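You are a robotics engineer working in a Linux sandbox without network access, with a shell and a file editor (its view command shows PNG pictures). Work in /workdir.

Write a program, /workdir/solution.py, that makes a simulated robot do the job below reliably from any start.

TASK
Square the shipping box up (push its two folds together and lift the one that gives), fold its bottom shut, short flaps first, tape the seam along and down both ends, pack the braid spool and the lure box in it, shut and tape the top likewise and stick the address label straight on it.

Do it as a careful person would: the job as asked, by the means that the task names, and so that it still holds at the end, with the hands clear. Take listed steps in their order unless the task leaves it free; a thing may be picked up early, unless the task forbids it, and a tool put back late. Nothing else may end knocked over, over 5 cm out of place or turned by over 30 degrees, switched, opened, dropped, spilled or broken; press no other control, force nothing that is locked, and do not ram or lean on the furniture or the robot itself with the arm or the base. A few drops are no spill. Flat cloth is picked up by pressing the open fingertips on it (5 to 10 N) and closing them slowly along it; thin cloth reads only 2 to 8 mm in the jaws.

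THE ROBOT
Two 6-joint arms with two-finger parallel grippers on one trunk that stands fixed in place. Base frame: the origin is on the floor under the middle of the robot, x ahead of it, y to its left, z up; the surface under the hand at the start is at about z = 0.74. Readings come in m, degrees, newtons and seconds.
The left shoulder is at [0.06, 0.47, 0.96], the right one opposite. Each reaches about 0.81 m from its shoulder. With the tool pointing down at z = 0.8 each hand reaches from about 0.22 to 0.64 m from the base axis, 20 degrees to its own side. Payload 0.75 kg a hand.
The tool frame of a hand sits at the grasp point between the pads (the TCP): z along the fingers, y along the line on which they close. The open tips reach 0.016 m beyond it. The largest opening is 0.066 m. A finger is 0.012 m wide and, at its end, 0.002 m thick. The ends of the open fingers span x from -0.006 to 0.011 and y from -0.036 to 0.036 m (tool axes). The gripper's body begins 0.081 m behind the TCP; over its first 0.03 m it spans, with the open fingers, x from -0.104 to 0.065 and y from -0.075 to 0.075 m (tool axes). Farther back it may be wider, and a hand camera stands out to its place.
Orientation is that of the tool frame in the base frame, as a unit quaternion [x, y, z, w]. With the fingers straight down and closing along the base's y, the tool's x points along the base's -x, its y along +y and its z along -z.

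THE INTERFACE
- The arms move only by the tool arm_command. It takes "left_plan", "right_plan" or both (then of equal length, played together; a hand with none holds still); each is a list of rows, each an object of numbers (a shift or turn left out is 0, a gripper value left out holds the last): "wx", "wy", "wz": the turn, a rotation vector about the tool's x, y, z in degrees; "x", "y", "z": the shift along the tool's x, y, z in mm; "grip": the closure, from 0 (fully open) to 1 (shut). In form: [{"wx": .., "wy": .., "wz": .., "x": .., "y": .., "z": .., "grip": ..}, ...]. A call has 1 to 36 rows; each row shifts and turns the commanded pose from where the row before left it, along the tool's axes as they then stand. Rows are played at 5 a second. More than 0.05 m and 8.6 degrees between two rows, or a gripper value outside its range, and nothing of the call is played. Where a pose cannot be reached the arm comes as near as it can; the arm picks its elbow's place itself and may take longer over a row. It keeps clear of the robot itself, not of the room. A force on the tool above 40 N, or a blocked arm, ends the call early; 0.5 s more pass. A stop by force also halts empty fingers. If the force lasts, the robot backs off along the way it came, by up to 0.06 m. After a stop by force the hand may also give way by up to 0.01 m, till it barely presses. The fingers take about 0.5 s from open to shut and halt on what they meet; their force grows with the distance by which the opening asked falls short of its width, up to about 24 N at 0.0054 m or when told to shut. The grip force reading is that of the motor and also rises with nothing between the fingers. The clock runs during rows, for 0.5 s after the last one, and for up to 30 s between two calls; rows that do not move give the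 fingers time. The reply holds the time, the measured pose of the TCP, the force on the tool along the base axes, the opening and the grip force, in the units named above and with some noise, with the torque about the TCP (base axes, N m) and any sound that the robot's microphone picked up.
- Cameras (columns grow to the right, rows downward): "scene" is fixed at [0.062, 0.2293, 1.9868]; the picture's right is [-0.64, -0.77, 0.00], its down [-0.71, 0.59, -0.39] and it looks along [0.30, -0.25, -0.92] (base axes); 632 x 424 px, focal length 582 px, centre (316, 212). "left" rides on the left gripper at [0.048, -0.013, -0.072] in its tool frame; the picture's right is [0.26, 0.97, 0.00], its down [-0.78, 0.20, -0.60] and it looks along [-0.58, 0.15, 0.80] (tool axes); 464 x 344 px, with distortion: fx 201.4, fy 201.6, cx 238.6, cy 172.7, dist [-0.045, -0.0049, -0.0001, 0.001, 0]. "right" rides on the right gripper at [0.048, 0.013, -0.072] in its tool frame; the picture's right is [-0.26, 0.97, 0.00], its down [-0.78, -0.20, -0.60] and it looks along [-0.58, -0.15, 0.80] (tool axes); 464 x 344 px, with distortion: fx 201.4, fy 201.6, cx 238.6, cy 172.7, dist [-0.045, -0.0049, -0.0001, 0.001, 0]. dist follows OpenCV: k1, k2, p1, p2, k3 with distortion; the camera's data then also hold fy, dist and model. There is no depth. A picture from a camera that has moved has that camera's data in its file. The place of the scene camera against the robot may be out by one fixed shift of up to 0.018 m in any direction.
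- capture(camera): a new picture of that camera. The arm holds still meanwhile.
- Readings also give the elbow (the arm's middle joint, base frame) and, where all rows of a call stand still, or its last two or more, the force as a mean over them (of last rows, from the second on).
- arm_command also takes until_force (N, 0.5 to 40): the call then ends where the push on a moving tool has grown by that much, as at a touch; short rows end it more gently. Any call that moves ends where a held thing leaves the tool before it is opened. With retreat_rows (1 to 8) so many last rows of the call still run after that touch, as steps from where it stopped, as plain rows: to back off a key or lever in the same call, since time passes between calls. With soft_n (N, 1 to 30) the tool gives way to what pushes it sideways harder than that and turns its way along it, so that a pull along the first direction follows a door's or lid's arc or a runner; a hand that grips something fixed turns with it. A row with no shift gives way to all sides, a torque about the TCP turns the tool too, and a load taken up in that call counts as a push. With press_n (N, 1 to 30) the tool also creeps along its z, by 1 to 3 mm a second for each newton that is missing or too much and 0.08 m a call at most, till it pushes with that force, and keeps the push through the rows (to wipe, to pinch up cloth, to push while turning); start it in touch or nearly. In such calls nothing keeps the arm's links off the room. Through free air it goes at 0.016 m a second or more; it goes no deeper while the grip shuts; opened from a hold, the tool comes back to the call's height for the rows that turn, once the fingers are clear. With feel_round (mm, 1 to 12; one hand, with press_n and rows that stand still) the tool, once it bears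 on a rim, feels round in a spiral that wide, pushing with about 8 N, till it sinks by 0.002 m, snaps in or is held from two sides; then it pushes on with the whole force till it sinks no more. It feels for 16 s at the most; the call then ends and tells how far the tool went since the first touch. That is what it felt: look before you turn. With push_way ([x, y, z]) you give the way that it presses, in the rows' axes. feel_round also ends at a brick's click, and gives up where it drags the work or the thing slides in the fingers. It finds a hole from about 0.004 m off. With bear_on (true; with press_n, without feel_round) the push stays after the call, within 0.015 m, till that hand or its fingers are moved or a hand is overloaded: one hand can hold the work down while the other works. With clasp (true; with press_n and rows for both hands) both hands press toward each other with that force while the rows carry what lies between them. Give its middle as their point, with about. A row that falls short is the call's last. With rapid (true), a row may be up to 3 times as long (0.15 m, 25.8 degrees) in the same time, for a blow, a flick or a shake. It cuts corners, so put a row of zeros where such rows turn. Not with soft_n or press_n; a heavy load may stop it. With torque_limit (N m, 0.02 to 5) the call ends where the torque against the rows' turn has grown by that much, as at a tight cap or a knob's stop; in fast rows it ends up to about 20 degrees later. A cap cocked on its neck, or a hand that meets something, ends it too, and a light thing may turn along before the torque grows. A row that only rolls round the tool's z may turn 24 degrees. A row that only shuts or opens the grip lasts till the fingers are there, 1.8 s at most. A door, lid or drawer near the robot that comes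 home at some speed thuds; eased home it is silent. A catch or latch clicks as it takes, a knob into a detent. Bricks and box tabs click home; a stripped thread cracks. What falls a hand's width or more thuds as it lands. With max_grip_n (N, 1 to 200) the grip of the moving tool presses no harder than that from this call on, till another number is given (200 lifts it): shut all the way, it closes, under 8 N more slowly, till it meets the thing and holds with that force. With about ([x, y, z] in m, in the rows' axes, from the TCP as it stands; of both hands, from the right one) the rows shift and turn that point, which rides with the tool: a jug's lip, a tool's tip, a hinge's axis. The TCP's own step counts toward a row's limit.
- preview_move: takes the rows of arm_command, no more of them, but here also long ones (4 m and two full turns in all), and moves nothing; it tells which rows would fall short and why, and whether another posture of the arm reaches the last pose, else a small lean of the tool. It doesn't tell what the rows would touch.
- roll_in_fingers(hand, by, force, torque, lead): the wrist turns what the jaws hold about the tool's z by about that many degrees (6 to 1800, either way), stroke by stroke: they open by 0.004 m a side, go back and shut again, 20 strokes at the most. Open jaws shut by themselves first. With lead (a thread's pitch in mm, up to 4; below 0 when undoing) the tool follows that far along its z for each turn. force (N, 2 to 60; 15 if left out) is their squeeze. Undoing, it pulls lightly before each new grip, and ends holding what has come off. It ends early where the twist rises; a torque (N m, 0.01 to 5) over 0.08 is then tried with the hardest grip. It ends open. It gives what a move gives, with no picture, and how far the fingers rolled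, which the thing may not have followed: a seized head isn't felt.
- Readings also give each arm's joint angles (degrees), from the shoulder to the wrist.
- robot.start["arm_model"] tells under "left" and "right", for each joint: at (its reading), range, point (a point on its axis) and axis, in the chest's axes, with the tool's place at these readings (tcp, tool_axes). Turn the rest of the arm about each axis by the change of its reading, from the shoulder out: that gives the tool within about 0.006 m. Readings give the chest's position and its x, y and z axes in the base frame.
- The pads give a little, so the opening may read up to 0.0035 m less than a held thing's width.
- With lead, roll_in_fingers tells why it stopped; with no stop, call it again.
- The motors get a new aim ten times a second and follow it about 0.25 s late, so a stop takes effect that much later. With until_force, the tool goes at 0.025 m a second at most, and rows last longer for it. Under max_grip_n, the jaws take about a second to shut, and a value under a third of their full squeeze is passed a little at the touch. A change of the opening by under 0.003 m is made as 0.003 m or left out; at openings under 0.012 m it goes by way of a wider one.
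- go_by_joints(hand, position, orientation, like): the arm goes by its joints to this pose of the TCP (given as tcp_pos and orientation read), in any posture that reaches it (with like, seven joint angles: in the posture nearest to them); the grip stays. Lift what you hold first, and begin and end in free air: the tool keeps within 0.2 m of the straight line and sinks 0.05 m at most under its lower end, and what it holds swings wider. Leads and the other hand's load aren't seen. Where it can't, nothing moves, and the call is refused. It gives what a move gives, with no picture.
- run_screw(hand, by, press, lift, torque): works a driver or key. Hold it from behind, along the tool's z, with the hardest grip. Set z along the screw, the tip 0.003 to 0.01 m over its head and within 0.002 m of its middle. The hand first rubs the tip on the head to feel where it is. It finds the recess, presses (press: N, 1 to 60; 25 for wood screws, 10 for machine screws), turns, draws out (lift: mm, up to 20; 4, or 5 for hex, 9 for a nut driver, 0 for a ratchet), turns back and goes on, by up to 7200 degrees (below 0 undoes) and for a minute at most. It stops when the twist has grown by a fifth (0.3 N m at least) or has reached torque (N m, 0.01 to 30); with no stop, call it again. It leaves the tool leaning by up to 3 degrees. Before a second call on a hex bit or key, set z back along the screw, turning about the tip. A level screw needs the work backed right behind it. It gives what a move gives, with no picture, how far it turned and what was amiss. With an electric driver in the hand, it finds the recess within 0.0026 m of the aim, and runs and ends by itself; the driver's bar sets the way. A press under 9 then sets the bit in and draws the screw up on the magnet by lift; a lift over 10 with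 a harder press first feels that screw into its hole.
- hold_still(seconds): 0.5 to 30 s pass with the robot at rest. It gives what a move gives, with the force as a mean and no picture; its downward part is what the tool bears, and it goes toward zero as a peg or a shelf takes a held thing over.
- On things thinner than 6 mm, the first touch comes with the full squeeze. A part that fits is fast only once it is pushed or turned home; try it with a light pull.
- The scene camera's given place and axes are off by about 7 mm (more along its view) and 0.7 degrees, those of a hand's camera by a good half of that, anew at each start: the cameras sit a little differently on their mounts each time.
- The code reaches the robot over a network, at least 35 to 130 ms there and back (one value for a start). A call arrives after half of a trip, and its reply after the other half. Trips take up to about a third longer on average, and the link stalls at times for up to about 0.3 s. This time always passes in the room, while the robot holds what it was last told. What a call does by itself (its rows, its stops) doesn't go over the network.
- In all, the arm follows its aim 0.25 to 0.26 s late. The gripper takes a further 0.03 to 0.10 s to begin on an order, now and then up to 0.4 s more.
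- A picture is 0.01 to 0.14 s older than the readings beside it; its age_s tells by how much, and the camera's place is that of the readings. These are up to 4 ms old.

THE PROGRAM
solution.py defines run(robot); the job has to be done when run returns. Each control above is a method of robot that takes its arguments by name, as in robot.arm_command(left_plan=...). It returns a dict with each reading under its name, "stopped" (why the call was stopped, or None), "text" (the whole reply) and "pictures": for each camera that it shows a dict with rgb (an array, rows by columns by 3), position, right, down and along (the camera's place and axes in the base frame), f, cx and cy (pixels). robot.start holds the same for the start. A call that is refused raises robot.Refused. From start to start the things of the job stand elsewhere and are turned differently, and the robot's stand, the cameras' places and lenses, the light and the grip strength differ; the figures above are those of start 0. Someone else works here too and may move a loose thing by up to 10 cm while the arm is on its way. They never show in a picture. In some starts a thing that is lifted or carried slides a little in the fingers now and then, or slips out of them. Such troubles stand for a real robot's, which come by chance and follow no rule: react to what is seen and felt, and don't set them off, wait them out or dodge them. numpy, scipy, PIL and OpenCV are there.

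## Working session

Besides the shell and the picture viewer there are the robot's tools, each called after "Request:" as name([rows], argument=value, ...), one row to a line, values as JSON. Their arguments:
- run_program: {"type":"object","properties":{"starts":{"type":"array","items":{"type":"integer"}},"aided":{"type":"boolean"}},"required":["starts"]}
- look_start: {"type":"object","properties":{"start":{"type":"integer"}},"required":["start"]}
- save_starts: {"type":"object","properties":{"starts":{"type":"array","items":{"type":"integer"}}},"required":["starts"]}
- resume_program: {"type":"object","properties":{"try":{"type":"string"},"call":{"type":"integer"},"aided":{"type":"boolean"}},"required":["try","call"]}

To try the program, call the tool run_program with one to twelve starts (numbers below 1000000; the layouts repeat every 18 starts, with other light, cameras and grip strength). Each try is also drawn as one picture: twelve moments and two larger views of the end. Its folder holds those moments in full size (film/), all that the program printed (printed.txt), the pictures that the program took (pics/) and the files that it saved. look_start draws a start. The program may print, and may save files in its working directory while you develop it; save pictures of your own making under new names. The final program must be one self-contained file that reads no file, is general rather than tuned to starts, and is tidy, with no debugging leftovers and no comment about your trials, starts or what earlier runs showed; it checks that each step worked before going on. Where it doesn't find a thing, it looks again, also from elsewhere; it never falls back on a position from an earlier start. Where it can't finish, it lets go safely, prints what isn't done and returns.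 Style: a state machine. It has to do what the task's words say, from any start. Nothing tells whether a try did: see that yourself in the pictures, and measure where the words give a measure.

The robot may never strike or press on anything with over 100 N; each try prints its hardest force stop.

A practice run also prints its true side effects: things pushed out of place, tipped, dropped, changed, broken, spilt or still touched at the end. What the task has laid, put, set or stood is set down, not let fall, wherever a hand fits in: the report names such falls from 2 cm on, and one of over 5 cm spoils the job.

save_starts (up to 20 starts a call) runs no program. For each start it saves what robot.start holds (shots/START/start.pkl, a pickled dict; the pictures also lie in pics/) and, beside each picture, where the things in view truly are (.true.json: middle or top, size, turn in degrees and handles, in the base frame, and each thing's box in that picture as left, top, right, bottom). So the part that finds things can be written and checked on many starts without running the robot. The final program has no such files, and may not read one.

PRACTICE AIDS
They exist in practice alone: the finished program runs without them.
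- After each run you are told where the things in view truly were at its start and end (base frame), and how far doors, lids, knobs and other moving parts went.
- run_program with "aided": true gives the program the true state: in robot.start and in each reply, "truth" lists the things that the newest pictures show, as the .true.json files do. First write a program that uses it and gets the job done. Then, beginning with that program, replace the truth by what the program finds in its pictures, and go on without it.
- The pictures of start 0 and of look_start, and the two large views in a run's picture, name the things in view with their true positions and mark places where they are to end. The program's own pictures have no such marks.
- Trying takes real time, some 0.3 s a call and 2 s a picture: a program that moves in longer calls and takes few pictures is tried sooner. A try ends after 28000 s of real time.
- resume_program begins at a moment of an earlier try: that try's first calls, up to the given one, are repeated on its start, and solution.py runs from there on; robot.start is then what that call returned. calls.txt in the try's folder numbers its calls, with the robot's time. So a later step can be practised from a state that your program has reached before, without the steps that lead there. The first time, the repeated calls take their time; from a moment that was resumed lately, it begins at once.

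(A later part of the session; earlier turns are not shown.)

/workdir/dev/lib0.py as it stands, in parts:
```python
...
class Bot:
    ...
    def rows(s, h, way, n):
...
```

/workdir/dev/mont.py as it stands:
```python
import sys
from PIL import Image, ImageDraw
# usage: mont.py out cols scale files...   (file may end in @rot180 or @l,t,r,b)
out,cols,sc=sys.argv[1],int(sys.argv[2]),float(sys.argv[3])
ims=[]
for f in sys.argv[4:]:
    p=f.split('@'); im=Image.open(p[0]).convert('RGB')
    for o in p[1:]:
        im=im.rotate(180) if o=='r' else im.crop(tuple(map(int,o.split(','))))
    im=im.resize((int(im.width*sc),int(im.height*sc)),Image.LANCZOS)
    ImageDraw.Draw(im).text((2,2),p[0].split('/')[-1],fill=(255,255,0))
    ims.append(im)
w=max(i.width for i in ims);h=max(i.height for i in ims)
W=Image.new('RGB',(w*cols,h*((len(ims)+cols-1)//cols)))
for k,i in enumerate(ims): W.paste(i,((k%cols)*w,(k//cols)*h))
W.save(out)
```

View /tmp/a.png

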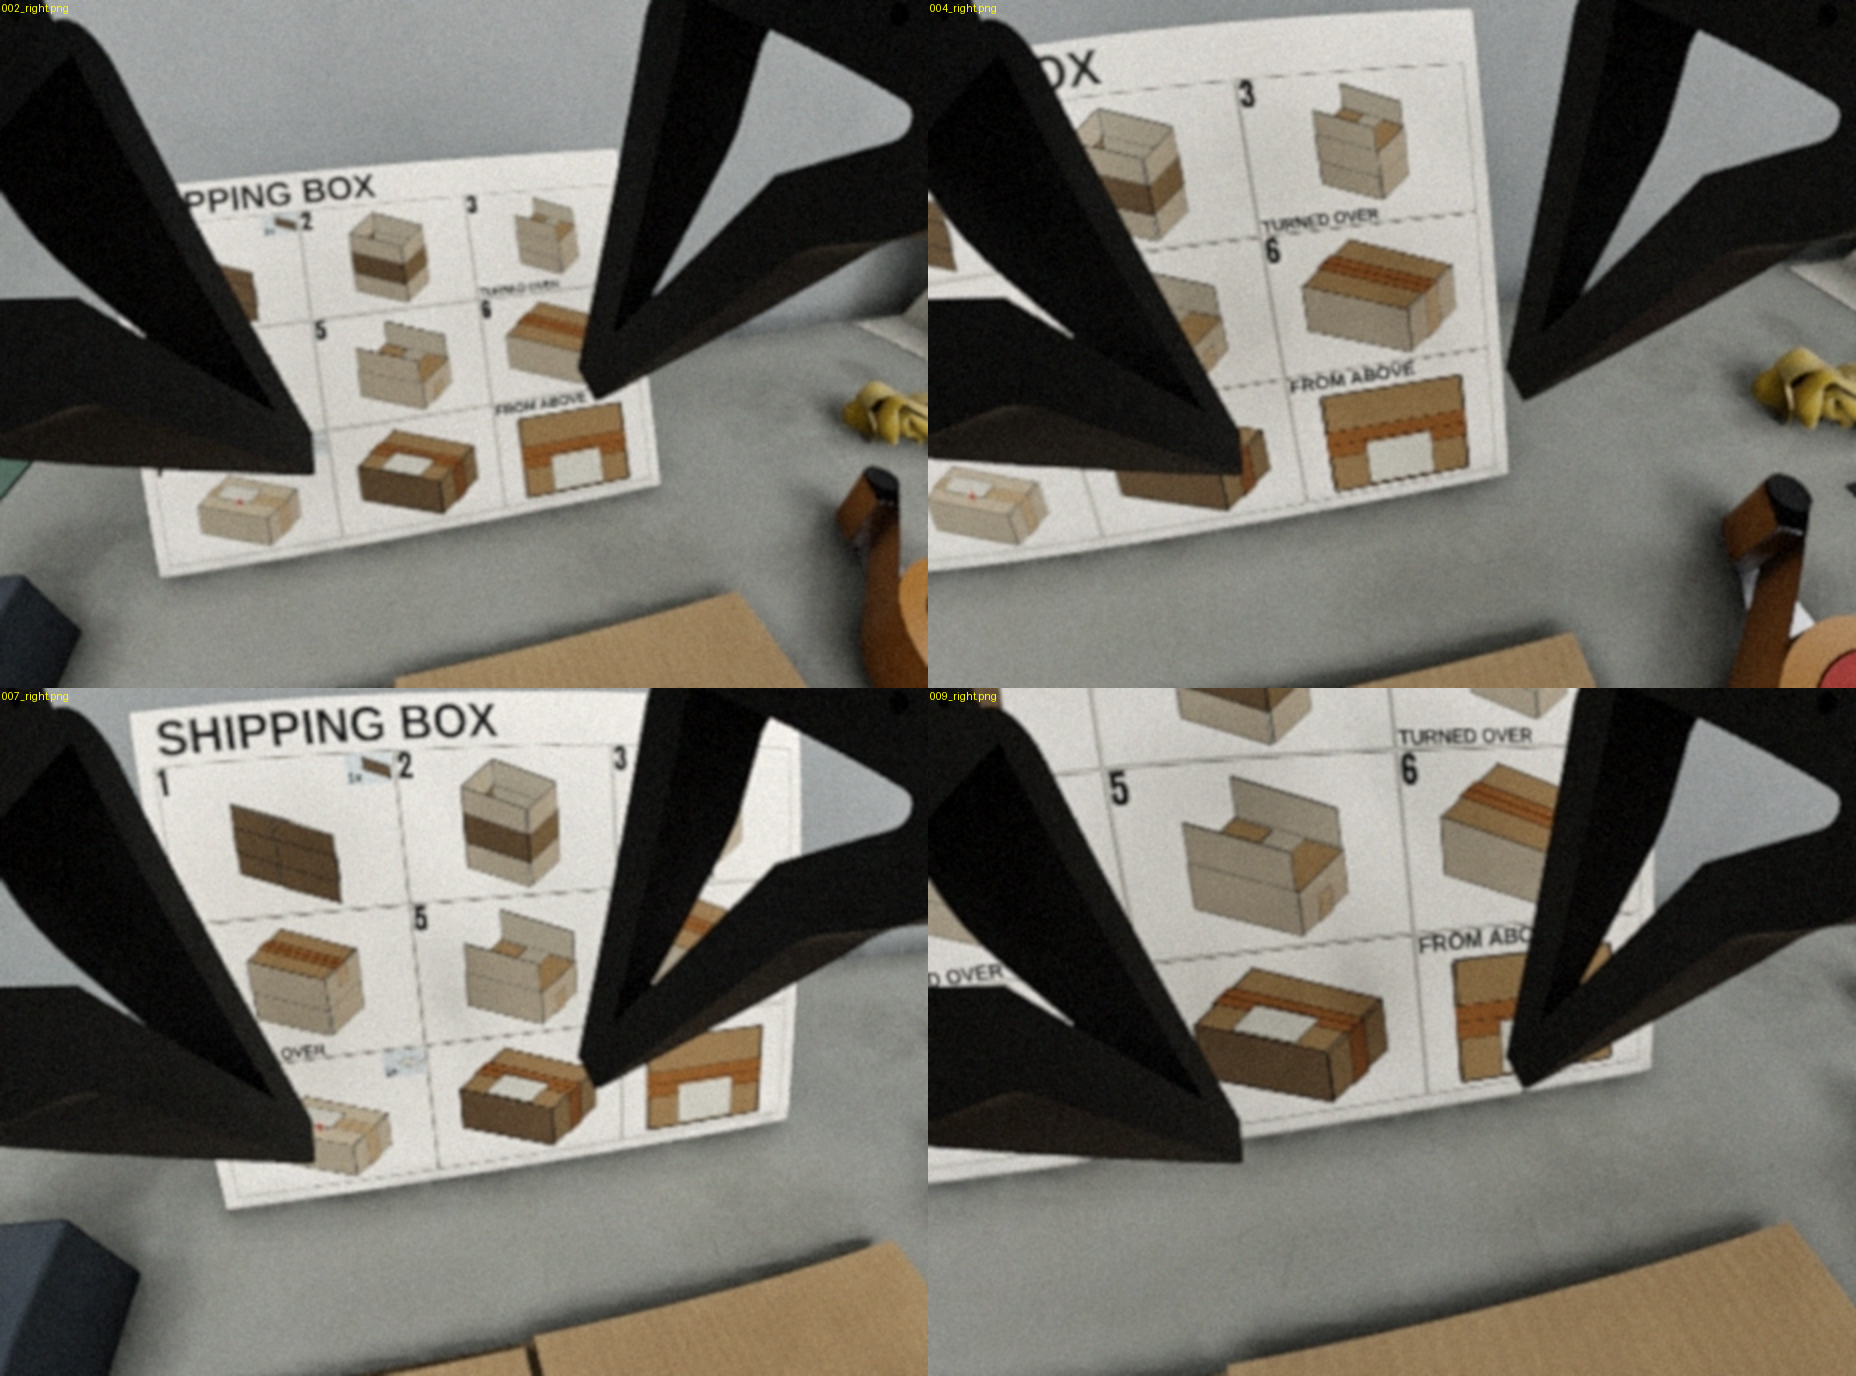

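View /tmp/b.png

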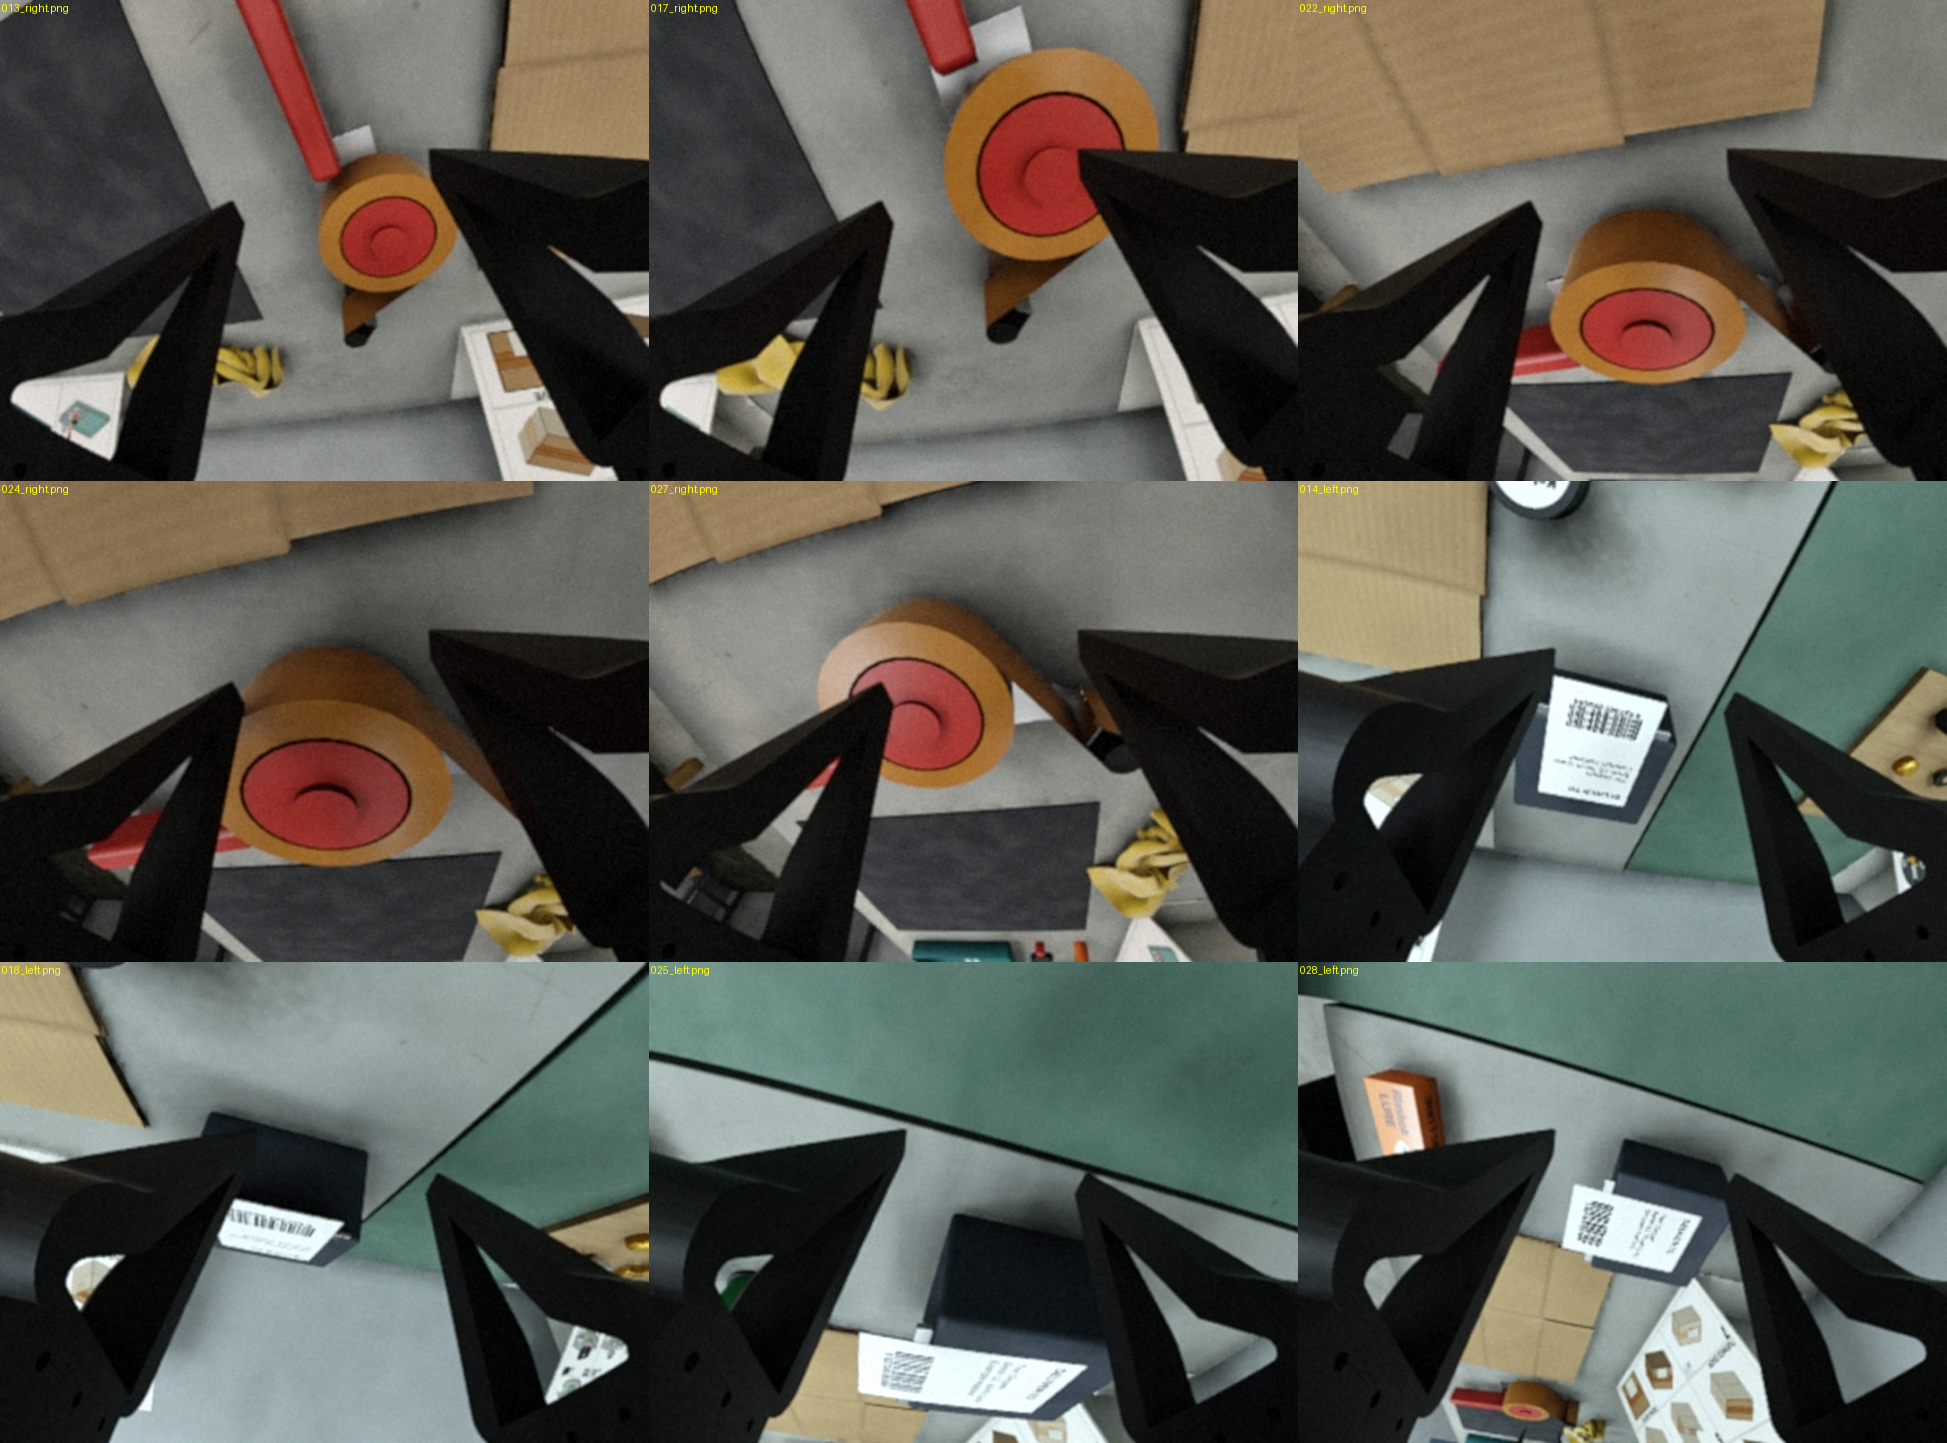

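```bash
cd /workdir/dev; S=../shots; python3 mont.py /tmp/a.png 3 4 $S/8/pics/000_scene.png@410,310,570,424 $S/11/pics/000_scene.png@470,280,630,424 $S/1/pics/000_scene.png@450,130,610,300 $S/4/pics/000_scene.png@440,80,600,240 $S/3/pics/000_scene.png@420,270,580,424 $S/17/pics/000_scene.png@290,80,450,200
```

```text
(no output)
```

View /tmp/a.png

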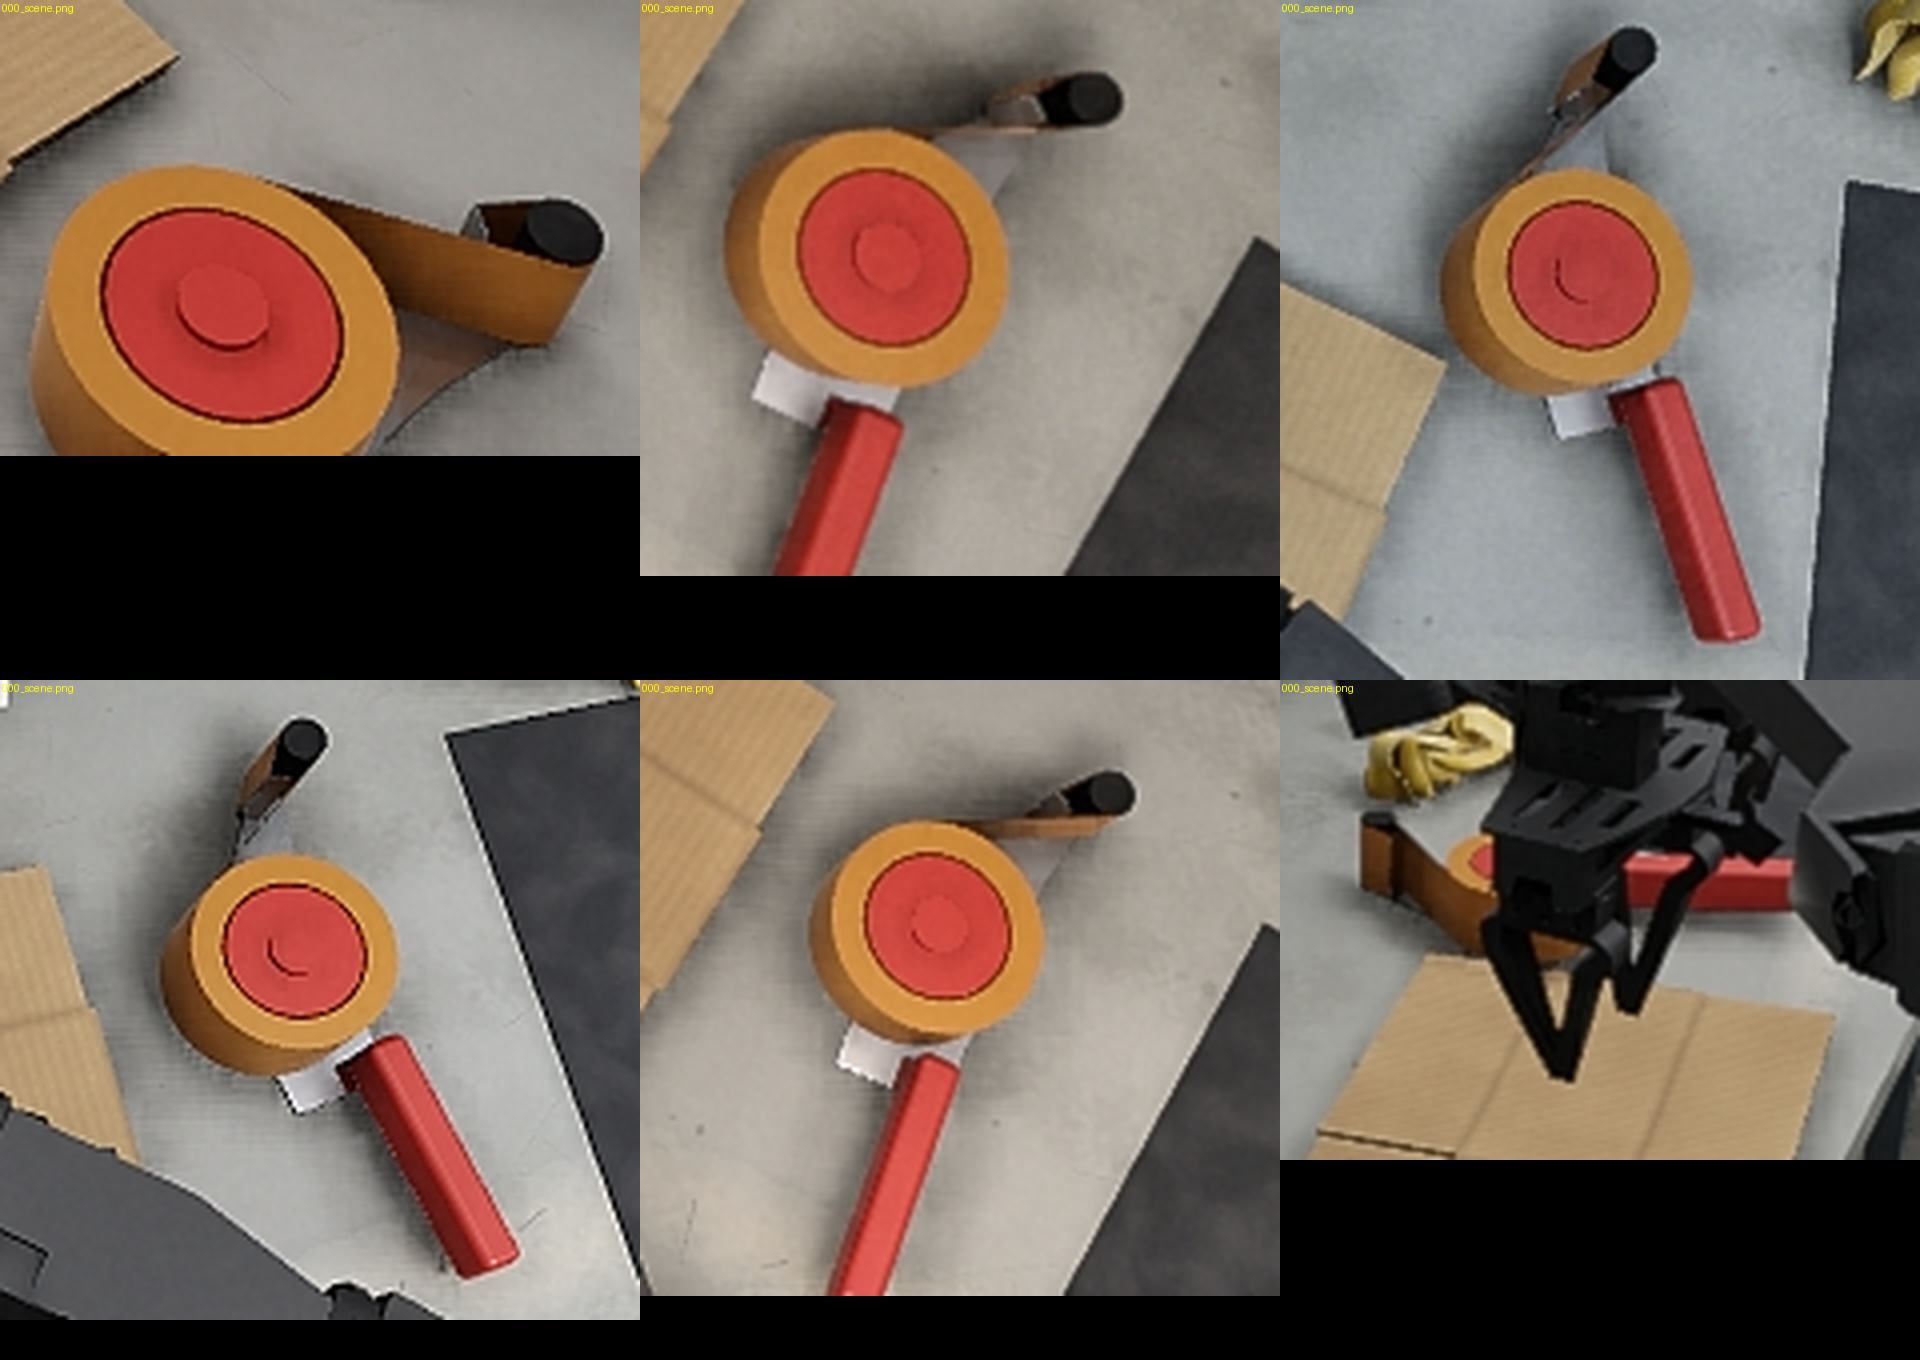

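```bash
cd /workdir/dev; cat > lib.py <<'EOF'
import math, time, json, pickle
import numpy as np
import cv2
from scipy.spatial.transform import Rotation as Rot
np.set_printoptions(suppress=True, linewidth=200)
X, Y, Z = np.eye(3)
def V(*a): return np.array(a, float)
def unit(v):
    v = np.asarray(v, float); return v / np.linalg.norm(v)
def frame(z, y):
    z = unit(z); y = np.asarray(y, float); y = unit(y - z * (y @ z))
    return np.column_stack([np.cross(y, z), y, z])
def frame_x(z, x):
    z = unit(z); x = np.asarray(x, float); x = unit(x - z * (x @ z))
    return np.column_stack([x, np.cross(z, x), z])
def rot(axis, deg):
    return Rot.from_rotvec(unit(axis) * math.radians(deg)).as_matrix()
def sind(a): return math.sin(math.radians(a))
def cosd(a): return math.cos(math.radians(a))
def angle_between(A,B): return math.degrees(Rot.from_matrix(A.T@B).magnitude())
DOWN = frame([0,0,-1],[0,1,0])
SH = {'left':V(0.06,0.47,0.96),'right':V(0.06,-0.47,0.96)}
L1,L2,L3,OFF=0.3059,0.300,0.1998,11.31
LO=V(-175,-104,2,-175,-105,-175); HI=V(175,70,178,175,126,175)
def ik_all(h,p,R):
    """joint sets (waist, shoulder, elbow, roll, wrist, twist), right-arm sign convention"""
    w=p-L3*R[:,2]-SH[h]
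    r=math.hypot(w[0],w[1]); d=np.linalg.norm(w)
    if d>L1+L2-0.002 or d<0.06: return []
    q1=math.degrees(math.atan2(w[1],w[0]))
    bend=180-math.degrees(math.acos((L1*L1+L2*L2-d*d)/(2*L1*L2)))
    up=math.degrees(math.atan2(r,w[2]))-math.degrees(math.acos((L1*L1+d*d-L2*L2)/(2*L1*d)))
    q2=up-OFF; q3=bend+OFF
    F=rot(Z,q1)@rot(Y,q2+q3)
    M=F.T@R
    out=[]
    b=math.degrees(math.acos(max(-1,min(1,M[2,2]))))
    a=math.degrees(math.atan2(M[1,2],M[0,2])); c=math.degrees(math.atan2(M[2,1],-M[2,0]))
    for a_,b_,c_ in ((a,b,c),(a+180,-b,c+180)):
        out.append(V(q1,q2,q3,(a_+180)%360-180,b_,(c_+180)%360-180))
    return out
def margin(q): return float(np.min(np.minimum(q-LO,HI-q)))
def ik(h,p,R,near=None):
    s=ik_all(h,np.asarray(p,float),R)
    if not s: return None
    if near is None: return s[0]
    return min(s,key=lambda q:np.abs(q-near)[3:].sum())
def fk(h,q):
    Rw=rot(Z,q[0]); e=SH[h]+Rw@rot(Y,q[1]+OFF)@Z*L1
    F=Rw@rot(Y,q[1]+q[2]); w=e+F@Z*L2
    R=F@rot(Z,q[3])@rot(Y,q[4])@rot(Z,q[5])
    return w+R@Z*L3,R,e,w
def lerp(a,b,n):
    rv=Rot.from_matrix(a[1].T@b[1]).as_rotvec()
    return [(a[0]+(b[0]-a[0])*k/n, a[1]@Rot.from_rotvec(rv*k/n).as_matrix()) for k in range(1,n+1)]

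LOG=open('log.txt','w') if __name__!='lib' else None
def log(*a):
    print(*a,file=LOG,flush=True)
class Bot:
    def __init__(s, robot):
        s.r = robot; s.last = robot.start; s.truth=robot.start.get('truth'); s.n=0
        if 'left_tcp_pos' not in s.last: s.last=robot.hold_still(seconds=0.5); s.n+=1
        s.cmd = {h: s.pose(h) for h in ('left','right')}
    def pose(s, h):
        return np.array(s.last[h+'_tcp_pos'], float), Rot.from_quat(s.last[h+'_orientation']).as_matrix()
    def q(s,h):
        q=np.array(s.last[h+'_joint angles'])[[0,1,3,4,5,6]]
        if h=='left': q=q*V(-1,1,1,-1,1,-1)
        return q
    def call(s,name,**kw):
        r=getattr(s.r,name)(**kw); s.n+=1
        if 'truth' in r: s.truth=r['truth']
        if 'left_tcp_pos' in r: s.last=r
        return r
    def report(s,hands,tag=''):
        for h in hands:
            p,R=s.pose(h)
            log(f"#{s.n} t={s.last['t']:.1f} {tag} {h[0]} {p.round(4)} e{((p-s.cmd[h][0])*1000).round(1)} r{np.degrees(Rot.from_matrix(R@s.cmd[h][1].T).as_rotvec()).round(1)} F{s.last[h+'_ft_force']} w{s.last[h+'_gripper_width']} q{s.q(h).round()}")
        extra=[l for l in s.last['text'].split('\n') if not l.startswith(('t:','left_','right_','chest','left joints','right joints'))]
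        if extra or s.last['stopped']: log('    !!',s.last['stopped'],extra)
    def play(s,paths,grip=None,tag='',**kw):
        n=max(len(p) for p in paths.values())
        plans={}
        for h,path in paths.items():
            path=list(path)+[path[-1]]*(n-len(path)); paths[h]=path
            p,R=s.cmd[h]; rows=[]; q=s.q(h)
            for w in path:
                d=R.T@(w[0]-p)*1000; rv=np.degrees(Rot.from_matrix(R.T@w[1]).as_rotvec())
                row=dict(x=d[0],y=d[1],z=d[2],wx=rv[0],wy=rv[1],wz=rv[2])
                if len(w)>2 and w[2] is not None: row['grip']=w[2]
                elif grip and h in grip: row['grip']=grip[h]
                rows.append({k:float(v) for k,v in row.items()}); p,R=w[0],w[1]
                q2=ik(h,p,R,q)
                if q2 is None or margin(q2)<0 or np.abs(q2-q).max()>40: log('   IK?',h,p.round(3),q.round(),None if q2 is None else q2.round())
                if q2 is not None: q=q2
            plans[h]=rows
        for i in range(0,n,36):
            s.call('arm_command',**{h+'_plan':p[i:i+36] for h,p in plans.items()},**kw)
            for h in plans: s.cmd[h]=paths[h][min(n,i+36)-1][:2]
            if s.last['stopped']: break
        s.report(plans,tag)
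        if s.last['stopped']:
            for h in plans: s.cmd[h]=s.pose(h)
        return s.last
    def move(s, step=0.03, ang=7, grip=None, n=1, **kw):
        t = {h:kw.pop(h) for h in ('left','right') if h in kw}
        t = {h:(s.cmd[h][0] if p is None else np.array(p,float), s.cmd[h][1] if R is None else R) for h,(p,R) in t.items()}
        for h in grip or {}: t.setdefault(h,s.cmd[h])
        for h,(p,R) in t.items():
            p0,R0=s.cmd[h]
            n=max(n,math.ceil(np.linalg.norm(p-p0)/step),math.ceil(angle_between(R0,R)/ang))
        return s.play({h:lerp(s.cmd[h],w,n) for h,w in t.items()},grip=grip,**kw)
    def rel(s,**kw):
        for h in ('left','right'):
            if h in kw: kw[h]=(s.cmd[h][0]+np.array(kw[h],float),None)
        return s.move(**kw)
    def jmove(s,h,p,R,flip=False,grip=None):
        q0=s.q(h); q0=ik(h,*s.cmd[h],q0); q1=ik_all(h,np.array(p,float),R)[1 if flip else 0]
        n=1
        while True:
            path=[fk(h,q0+(q1-q0)*k/n)[:2] for k in range(n+1)]
            if all(np.linalg.norm(a[0]-b[0])<0.035 and angle_between(a[1],b[1])<7.5 for a,b in zip(path,path[1:])): break
            n+=1
        return s.play({h:path[1:]},grip=None if grip is None else {h:grip})
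    def cap(s,*cs):
        for c in cs:
            r=s.call('capture',camera=c); log(f'#{s.n} cap {c}')
        return r['pictures'][c]
    def thing(s,name):
        for t in s.truth:
            if t['name']==name: return t
    def box(s):
        o=[]
        for t in s.truth:
            if t['name'].startswith('shipping box'):
                nm=''.join(w[0] if w not in('back','bottom') else w[:2] for w in t['name'].split()[2:])
                if 'now' in t: o.append(f"{nm}={t['now']:.0f}")
                else: o.append(f"{nm or 'BOX'}{t.get('centre',t.get('top'))} yaw {t['yaw']} tilt {t.get('tilt')}")
        log('   ',' '.join(sorted(o)))
    def save(s,name='state.pkl'):
        pickle.dump((s.n,s.cmd),open(name,'wb')); log('saved at',s.n,{h:(c[0].tolist(),Rot.from_matrix(c[1]).as_quat().tolist()) for h,c in s.cmd.items()})
EOF
cat > t.py <<'EOF'
from lib import *
st=pickle.load(open('../shots/0/start.pkl','rb'))
for h in ('left','right'):
    p=np.array(st[h+'_tcp_pos']);R=Rot.from_quat(st[h+'_orientation']).as_matrix()
    print(ik_all(h,p,R),st[h+'_joint angles'], fk(h,ik(h,p,R))[0]-p)
print(ik('right',V(0.4955,-0.1755,0.9998),Rot.from_quat([0.003, 0.975, 0.002, 0.224]).as_matrix()),[40.1, 20.0, 0.0, 78.1, -18.2, 62.7, 46.1])
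print(ik('left',V(0.4005,0.1609,0.8279),frame([0.6,0,-1],[0,1,0])),[52.3, 24.1, 0.0, 110.1, -44.8, 34.9, 87.7])
def back(cam,u,v,z):
    d=cam['along']+cam['right']*(u-cam['cx'])/cam['f']+cam['down']*(v-cam['cy'])/cam['f']
    return (cam['position']+d*(z-cam['position'][2])/d[2]).round(3)
c=pickle.load(open('../shots/10/start.pkl','rb'))['pictures']['scene']
for z in (0.74,0.79,0.833): print(z,back(c,200,293,z),back(c,500,292,z),back(c,490,345,z))
c=pickle.load(open('../shots/4/start.pkl','rb'))['pictures']['scene']
for z in (0.74,0.79,0.833): print(z,back(c,200,372,z),back(c,500,312,z),back(c,200,342,z))
c=pickle.load(open('../shots/17/start.pkl','rb'))['pictures']['scene']
for z in (0.74,0.79,0.833): print(z,back(c,402,420,z),back(c,470,170,z))
EOF
python3 t.py
```

```text
[array([-51.79797496,  16.20765844,  70.8393486 ,   0.01009724,  94.25943966, -51.568157  ]), array([ -51.79797496,   16.20765844,   70.8393486 , -179.98990276,  -94.25943966,  128.431843  ])] [51.8, 16.2, 0.0, 70.8, 0.0, 94.2, 51.5] [-0.  0.  0.]
[array([51.12429666, 12.58922627, 84.59482277,  0.04814092, 84.03309029, 51.00419212]), array([  51.12429666,   12.58922627,   84.59482277, -179.95185908,  -84.03309029, -128.99580788])] [51.1, 12.7, 0.0, 84.5, 0.1, 84.1, 50.9] [ 0. -0.  0.]
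[ 40.16705062  19.94812379  78.08634743 -18.3263277   62.76531632  46.19422236] [40.1, 20.0, 0.0, 78.1, -18.2, 62.7, 46.1]
[-52.43903454  23.90115467 110.7142137   46.27288505  34.3592298  -88.9088532 ] [52.3, 24.1, 0.0, 110.1, -44.8, 34.9, 87.7]
0.74 [0.204 0.194 0.74 ] [ 0.236 -0.479  0.74 ] [ 0.118 -0.45   0.74 ]
0.79 [0.195 0.184 0.79 ] [ 0.226 -0.463  0.79 ] [ 0.113 -0.436  0.79 ]
0.833 [0.187 0.175 0.833] [ 0.218 -0.45   0.833] [ 0.108 -0.424  0.833]
0.74 [0.19  0.248 0.74 ] [ 0.176 -0.372  0.74 ] [0.247 0.239 0.74 ]
0.79 [0.192 0.236 0.79 ] [ 0.178 -0.353  0.79 ] [0.247 0.227 0.79 ]
0.833 [0.194 0.225 0.833] [ 0.181 -0.337  0.833] [0.246 0.217 0.833]
0.74 [0.188 0.333 0.74 ] [ 0.239 -0.466  0.74 ]
0.79 [0.182 0.371 0.79 ] [ 0.229 -0.375  0.79 ]
0.833 [0.176 0.403 0.833] [ 0.221 -0.297  0.833]
```

```bash
cd /workdir/dev; sed -i "s/if h=='left': q=q\*V(-1,1,1,-1,1,-1)/if h=='left': q=q*V(-1,1,1,-1,1,-1)/" lib.py; cat > e2.py <<'EOF'
def run(robot):
    b=Bot(robot)
    RL=rot(X,-5)@DOWN; RR=rot(X,18)@DOWN
    tipR=V(0,-0.033,0.016)
    def tcp(tip,R,off): return tip-R@off
    b.move(left=(V(0.42,0.045,0.85),RL), right=(tcp(V(0.40,-0.395,0.85),RR,tipR),RR),grip={'left':1,'right':0})
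    b.move(left=(V(0.42,0.045,0.785),RL), right=(tcp(V(0.40,-0.395,0.77),RR,tipR),RR),step=0.02)
    b.cap('left','right')
    for k in range(8):
        b.rel(left=(0,0,-0.005),right=(0,0,-0.005))
    b.cap('left','right','scene'); b.box()
    b.rel(left=(0,0,0.008),right=(0,0,0.008))
    for k in range(10):
        b.rel(left=(0,-0.0025,0),right=(0,0.004,0)); b.box()
    b.cap('left','right','scene'); b.box()
    b.save()
    for k in range(6):
        b.rel(right=(0,0.001,0.008)); b.box()
    b.cap('left','right','scene'); b.box()
EOF
cat lib.py e2.py > ../solution.py
```

```text
(no output)
```

Request:
run_program(starts=[0], aided=true)

```text
start 0: the program ran to its end; ended at 24 s after 38 calls; force stops 0; side effects: order carton right is still touched; order carton left is still touched; picture: runs/003_start0/film.png
truly, at the start (base frame, m): shipping box middle [0.4, -0.09, 0.742], turned -90.0 degrees; braid spool middle [0.358, 0.067, 0.76], turned -87.0 degrees; shipping box inside top [0.355, -0.09, 0.828], turned -90.0 degrees; lure box middle [0.29, 0.14, 0.757], turned -87.0 degrees; address label middle [0.52, 0.14, 0.815], turned -90.0 degrees; shipping box front bottom flap middle [0.306, -0.09, 0.742], turned to 0.0 degrees (shut 90.0, open 0.0); shipping box left bottom flap middle [0.31, -0.055, 0.749], turned to 0.0 degrees (shut 90.0, open 0.0); shipping box back bottom flap middle [0.306, -0.26, 0.752], turned to 0.0 degrees (shut 90.0, open 0.0); shipping box left wall middle [0.4, -0.055, 0.749], turned to 2.0 degrees (shut 90.0, open 0.0); shipping box back wall middle [0.4, -0.26, 0.752], turned to 178.0 degrees (shut 90.0, open 0.0); shipping box front top flap middle [0.494, -0.09, 0.742], turned to 0.0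 degrees (shut 90.0, open 0.0); shipping box left top flap middle [0.49, -0.055, 0.749], turned to 0.0 degrees (shut 90.0, open 0.0); shipping box back top flap middle [0.494, -0.26, 0.752], turned to 0.0 degrees (shut 90.0, open 0.0); label feeder middle [0.546, 0.14, 0.777], turned -90.0 degrees; red tape gun middle [0.414, -0.491, 0.769], turned 10.0 degrees; leaflet middle [0.734, -0.175, 0.873], turned -90.0 degrees
truly, at the end (base frame, m): shipping box middle [0.401, -0.086, 0.753], turned -91.0 degrees; braid spool middle [0.358, 0.067, 0.76], turned -87.0 degrees; shipping box inside top [0.357, -0.077, 0.839], turned -91.0 degrees; lure box middle [0.29, 0.14, 0.757], turned -87.0 degrees; address label middle [0.52, 0.14, 0.815], turned -90.0 degrees; shipping box left wall middle [0.402, -0.05, 0.757], turned to 2.0 degrees (shut 90.0, open 0.0); shipping box back wall middle [0.397, -0.254, 0.778], turned to 178.0 degrees (shut 90.0, open 0.0); shipping box left top flap middle [0.492, -0.052, 0.757], turned to 0.0 degrees (shut 90.0, open 0.0); shipping box back top flap middle [0.491, -0.256, 0.779], turned to 0.0 degrees (shut 90.0, open 0.0); shipping box back bottom flap middle [0.303, -0.252, 0.778], turned to 0.0 degrees (shut 90.0, open 0.0); shipping box front top flap middle [0.495, -0.088, 0.754], turned to 0.0 degrees (shut 90.0, open 0.0); shipping box left bottom flap middle [0.312, -0.048, 0.756], turned to 0.0 degrees (shut 90.0, open 0.0); red tape gun middle [0.414, -0.492, 0.769], turned 3.0 degrees; label feeder middle [0.546, 0.14, 0.777], turned -90.0 degrees; shipping box front bottom flap middle [0.308, -0.084, 0.753], turned to -0.0 degrees (shut 90.0, open 0.0); leaflet middle [0.734, -0.175, 0.873], turned -90.0 degrees
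truly, parts that move: shipping box front bottom flap turns from 90 (shut) to 0 (open) degrees: 0 at the start, 0 to 0 on the way, -0 at the end; shipping box left bottom flap turns from 90 (shut) to 0 (open) degrees: 0 at the start, 0 to 0 on the way, 0 at the end; shipping box back bottom flap turns from 90 (shut) to 0 (open) degrees: 0 at the start, 0 to 0 on the way, 0 at the end; shipping box left wall turns from 90 (shut) to 0 (open) degrees: 2 at the start, 2 to 2 on the way, 2 at the end; shipping box back wall turns from 90 (shut) to 0 (open) degrees: 178 at the start, 178 to 178 on the way, 178 at the end; shipping box front top flap turns from 90 (shut) to 0 (open) degrees: 0 at the start, 0 to 0 on the way, 0 at the end; shipping box left top flap turns from 90 (shut) to 0 (open) degrees: 0 at the start, 0 to 0 on the way, 0 at the end; shipping box back top flap turns from 90 (shut) to 0 (open) degrees: 0 at the start, 0 to 0 on the way, 0 at the end
```

```bash
cd /workdir/runs/003_start0; ls; grep -v '^    BOX' log.txt | cut -c1-110 | sed 's/ q\[.*//' ; grep BOX log.txt | cut -c1-60 | uniq; python3 ../../dev/mont.py /tmp/a.png 4 1 $(ls pics/*.png | tail -n +4)
```

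```text
calls.txt
film
film.png
log.txt
pics
printed.txt
solution.py
state.pkl
#1 t=2.4  l [0.4173 0.0446 0.8506] e[-2.7 -0.4  0.6] r[ 0.6  0.2 -0.2] F[-7.5, 7.0, 0.3] w0.0
#1 t=2.4  r [ 0.4015 -0.3661  0.8802] e[1.5 2.5 4.8] r[ 0.6 -0.6  0. ] F[1.7, -0.2, 2.7] w0.066
#2 t=3.7  l [0.4211 0.0405 0.7923] e[ 1.1 -4.5  7.3] r[-0.4 -0.3 -0.1] F[0.0, -1.1, 1.7] w0.0
#2 t=3.7  r [ 0.403  -0.3649  0.8004] e[3.  3.7 5. ] r[ 0.8 -0.5  0.2] F[0.7, 0.9, 2.3] w0.066
#3 cap left
#4 cap right
#5 t=4.6  l [0.4209 0.0402 0.7873] e[ 0.9 -4.8  7.3] r[-0.5 -0.3 -0.1] F[0.5, -1.3, 2.8] w0.0
#5 t=4.6  r [ 0.4029 -0.3652  0.7946] e[2.9 3.4 4.2] r[ 0.8 -0.6 -0.1] F[0.7, 0.2, 2.8] w0.066
#6 t=5.4  l [0.4211 0.04   0.7826] e[ 1.1 -5.   7.6] r[-0.5 -0.5 -0.2] F[-0.7, -1.1, 2.7] w0.0
#6 t=5.4  r [ 0.4026 -0.3653  0.7901] e[2.6 3.3 4.7] r[ 0.8 -0.6 -0.1] F[2.3, 0.1, 3.3] w0.066
#7 t=6.1  l [0.4203 0.0409 0.777 ] e[ 0.3 -4.1  7. ] r[-0.5 -0.4 -0.2] F[1.7, -1.6, 2.6] w0.0
#7 t=6.1  r [ 0.4029 -0.3649  0.7846] e[2.9 3.7 4.2] r[ 0.8 -0.4 -0.2] F[0.3, -0.1, 2.6] w0.066
#8 t=6.9  l [0.42   0.0409 0.7717] e[ 0.  -4.1  6.7] r[-0.4 -0.4 -0.2] F[0.7, -1.2, 2.7] w0.0
#8 t=6.9  r [ 0.4029 -0.3645  0.78  ] e[2.9 4.1 4.6] r[ 0.9 -0.6 -0.1] F[-0.2, 0.2, 4.5] w0.0657
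#9 t=7.8  l [0.4198 0.0417 0.7652] e[-0.2 -3.3  5.2] r[-0.3 -0.2 -0.2] F[-1.7, 2.6, 2.9] w0.0
#9 t=7.8  r [ 0.4025 -0.3616  0.7761] e[2.5 7.  5.7] r[ 1.1 -0.6  0. ] F[-0.2, 1.4, 7.5] w0.0652
#10 t=8.6  l [0.4195 0.0418 0.7602] e[-0.5 -3.2  5.2] r[-0.2 -0.2 -0.2] F[-2.2, 1.3, 3.2] w0.0
#10 t=8.6  r [ 0.4028 -0.3612  0.7717] e[2.8 7.4 6.3] r[ 1.  -0.7  0.2] F[-3.2, 0.9, 9.9] w0.0653
#11 t=9.3  l [0.4191 0.0423 0.7558] e[-0.9 -2.7  5.8] r[-0.2 -0.1 -0.2] F[-6.5, 6.1, 6.7] w0.0
#11 t=9.3  r [ 0.4047 -0.3609  0.7714] e[ 4.7  7.7 11. ] r[ 1.1 -1.1 -0.3] F[-7.3, -0.2, 21.8] w0.0647
#12 t=10.1  l [0.4193 0.0422 0.7557] e[-0.7 -2.8 10.7] r[-0.2 -0.2 -0.2] F[-7.5, 8.2, 10.9] w0.0
#12 t=10.1  r [ 0.406  -0.361   0.7707] e[ 6.   7.6 15.3] r[ 1.3 -1.4 -0.5] F[-12.4, -0.8, 29.8] w0.0642
#13 cap left
#14 cap right
#15 cap scene
#16 t=11.0  l [0.419  0.0423 0.7559] e[-1.  -2.7  2.9] r[-0.2 -0.1 -0.2] F[-4.6, 4.2, 4.8] w0.0
#16 t=11.0  r [ 0.4053 -0.3608  0.7713] e[5.3 7.8 7.9] r[ 1.1 -1.4  0. ] F[-4.5, 0.6, 13.7] w0.0646
#17 t=11.8  l [0.4192 0.042  0.756 ] e[-0.8 -0.5  3. ] r[-0.   0.1 -0.2] F[-9.0, 8.7, 4.0] w0.0
#17 t=11.8  r [ 0.4053 -0.3605  0.7713] e[5.3 4.1 7.9] r[ 1.1 -1.4  0.1] F[-4.3, -2.3, 15.1] w0.0649
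#18 t=12.5  l [0.4204 0.0408 0.756 ] e[0.4 0.8 3. ] r[-0.   0.1 -0.2] F[-8.3, 9.2, 3.1] w0.0
#18 t=12.5  r [ 0.406  -0.3601  0.7711] e[6.  0.5 7.7] r[ 1.  -1.5 -0.3] F[-5.9, -3.6, 16.2] w0.0652
#19 t=13.3  l [0.4215 0.039  0.7562] e[1.5 1.5 3.2] r[-0.   0.1 -0.1] F[-7.6, 10.0, 3.8] w0.0
#19 t=13.3  r [ 0.4061 -0.3589  0.7711] e[ 6.1 -2.3  7.7] r[ 0.9 -1.4 -0.6] F[-3.7, -3.7, 13.2] w0.0657
#20 t=14.0  l [0.4222 0.038  0.756 ] e[2.2 3.  3. ] r[-0.   0.1 -0. ] F[-7.2, 9.2, 3.9] w0.0
#20 t=14.0  r [ 0.4053 -0.3549  0.7703] e[ 5.3 -2.3  6.9] r[ 0.8 -1.3 -0.6] F[-3.0, -4.8, 10.8] w0.0658
#21 t=14.8  l [0.4229 0.0368 0.7561] e[2.9 4.3 3.1] r[ 0.2  0.1 -0. ] F[-8.6, 11.2, 5.2] w0.0
#21 t=14.8  r [ 0.4023 -0.3504  0.7663] e[ 2.3 -1.8  2.9] r[ 0.8 -0.6 -0.3] F[-1.9, -3.4, 2.1] w0.066
#22 t=15.6  l [0.4232 0.0367 0.756 ] e[3.2 6.7 3. ] r[0.5 0.5 0.1] F[-11.0, 15.1, 7.9] w0.0
#22 t=15.6  r [ 0.4023 -0.3499  0.7658] e[ 2.3 -5.3  2.4] r[ 0.6 -0.4 -0.9] F[-2.0, -5.1, 2.4] w0.066
#23 t=16.3  l [0.424  0.0363 0.7562] e[4.  8.8 3.2] r[0.9 0.6 0.2] F[-12.5, 17.9, 10.3] w0.0
#23 t=16.3  r [ 0.4023 -0.3497  0.7657] e[ 2.3 -9.1  2.3] r[ 0.5 -0.4 -1.3] F[-3.9, -7.8, 4.7] w0.066
#24 t=17.1  l [0.4249 0.036  0.7559] e[ 4.9 11.   2.9] r[1.3 0.6 0.2] F[-14.4, 20.3, 11.0] w0.0
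#24 t=17.1  r [ 0.4027 -0.3495  0.7657] e[  2.7 -12.9   2.3] r[ 0.4 -0.2 -1.7] F[-5.7, -9.4, 5.4] w0.066
#25 t=17.8  l [0.4253 0.0359 0.7559] e[ 5.3 13.4  2.9] r[1.3 0.7 0.2] F[-13.8, 22.3, 11.2] w0.0
#25 t=17.8  r [ 0.4032 -0.3492  0.7654] e[  3.2 -16.6   2. ] r[ 0.3 -0.1 -2.2] F[-7.8, -12.2, 8.6] w0.066
#26 t=18.6  l [0.4261 0.0358 0.7559] e[ 6.1 15.8  2.9] r[1.8 0.8 0.4] F[-14.8, 24.8, 12.7] w0.0
#26 t=18.6  r [ 0.4035 -0.349   0.7653] e[  3.5 -20.4   1.9] r[ 0.2  0.  -2.4] F[-8.5, -14.1, 10.9] w0.066
#27 cap left
#28 cap right
#29 cap scene
saved at 29 {'left': ([0.42, 0.019999999999999993, 0.753], [1.0438530385455992e-20, 0.9990482215818577, -0.043
#30 t=19.5  r [ 0.402  -0.3489  0.7657] e[  2.  -21.3  -5.7] r[-0.3  0.5 -2.5] F[-3.3, -12.9, -2.9] w0.066
#31 t=20.3  r [ 0.4003 -0.3487  0.7702] e[  0.3 -22.1  -9.2] r[-0.4  1.  -2.4] F[-1.5, -12.4, -5.5] w0.066
#32 t=21.0  r [ 0.4003 -0.3481  0.7784] e[  0.3 -22.5  -9. ] r[-0.5  1.1 -2.5] F[-1.0, -13.9, -4.2] w0.066
#33 t=21.8  r [ 0.4005 -0.3478  0.7868] e[  0.5 -23.2  -8.6] r[-0.5  1.1 -2.4] F[-1.0, -13.2, -4.2] w0.066
#34 t=22.6  r [ 0.4009 -0.3471  0.7955] e[  0.9 -23.5  -7.9] r[-0.6  1.1 -2.5] F[-1.1, -13.2, -4.6] w0.066
#35 t=23.3  r [ 0.4008 -0.3463  0.8035] e[  0.8 -23.7  -7.9] r[-0.6  1.1 -2.4] F[-1.0, -13.1, -4.2] w0.066
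#36 cap left
#37 cap right
#38 cap scene
    BOX[0.4, -0.09, 0.742] yaw -90.0 tilt 0 babof=0 batf=0 b
    BOX[0.4, -0.088, 0.742] yaw -90.0 tilt 0 babof=0 batf=0 
    BOX[0.4, -0.085, 0.742] yaw -90.0 tilt 0 babof=0 batf=0 
    BOX[0.401, -0.086, 0.742] yaw -91.0 tilt 0 babof=0 batf=
    BOX[0.402, -0.086, 0.742] yaw -91.0 tilt 0 babof=0 batf=
    BOX[0.401, -0.086, 0.743] yaw -91.0 tilt 1 babof=0 batf=
    BOX[0.401, -0.086, 0.746] yaw -91.0 tilt 2 babof=0 batf=
    BOX[0.401, -0.086, 0.748] yaw -91.0 tilt 3 babof=0 batf=
    BOX[0.401, -0.086, 0.751] yaw -91.0 tilt 4 babof=0 batf=
    BOX[0.401, -0.086, 0.753] yaw -91.0 tilt 5 babof=0 batf=
```

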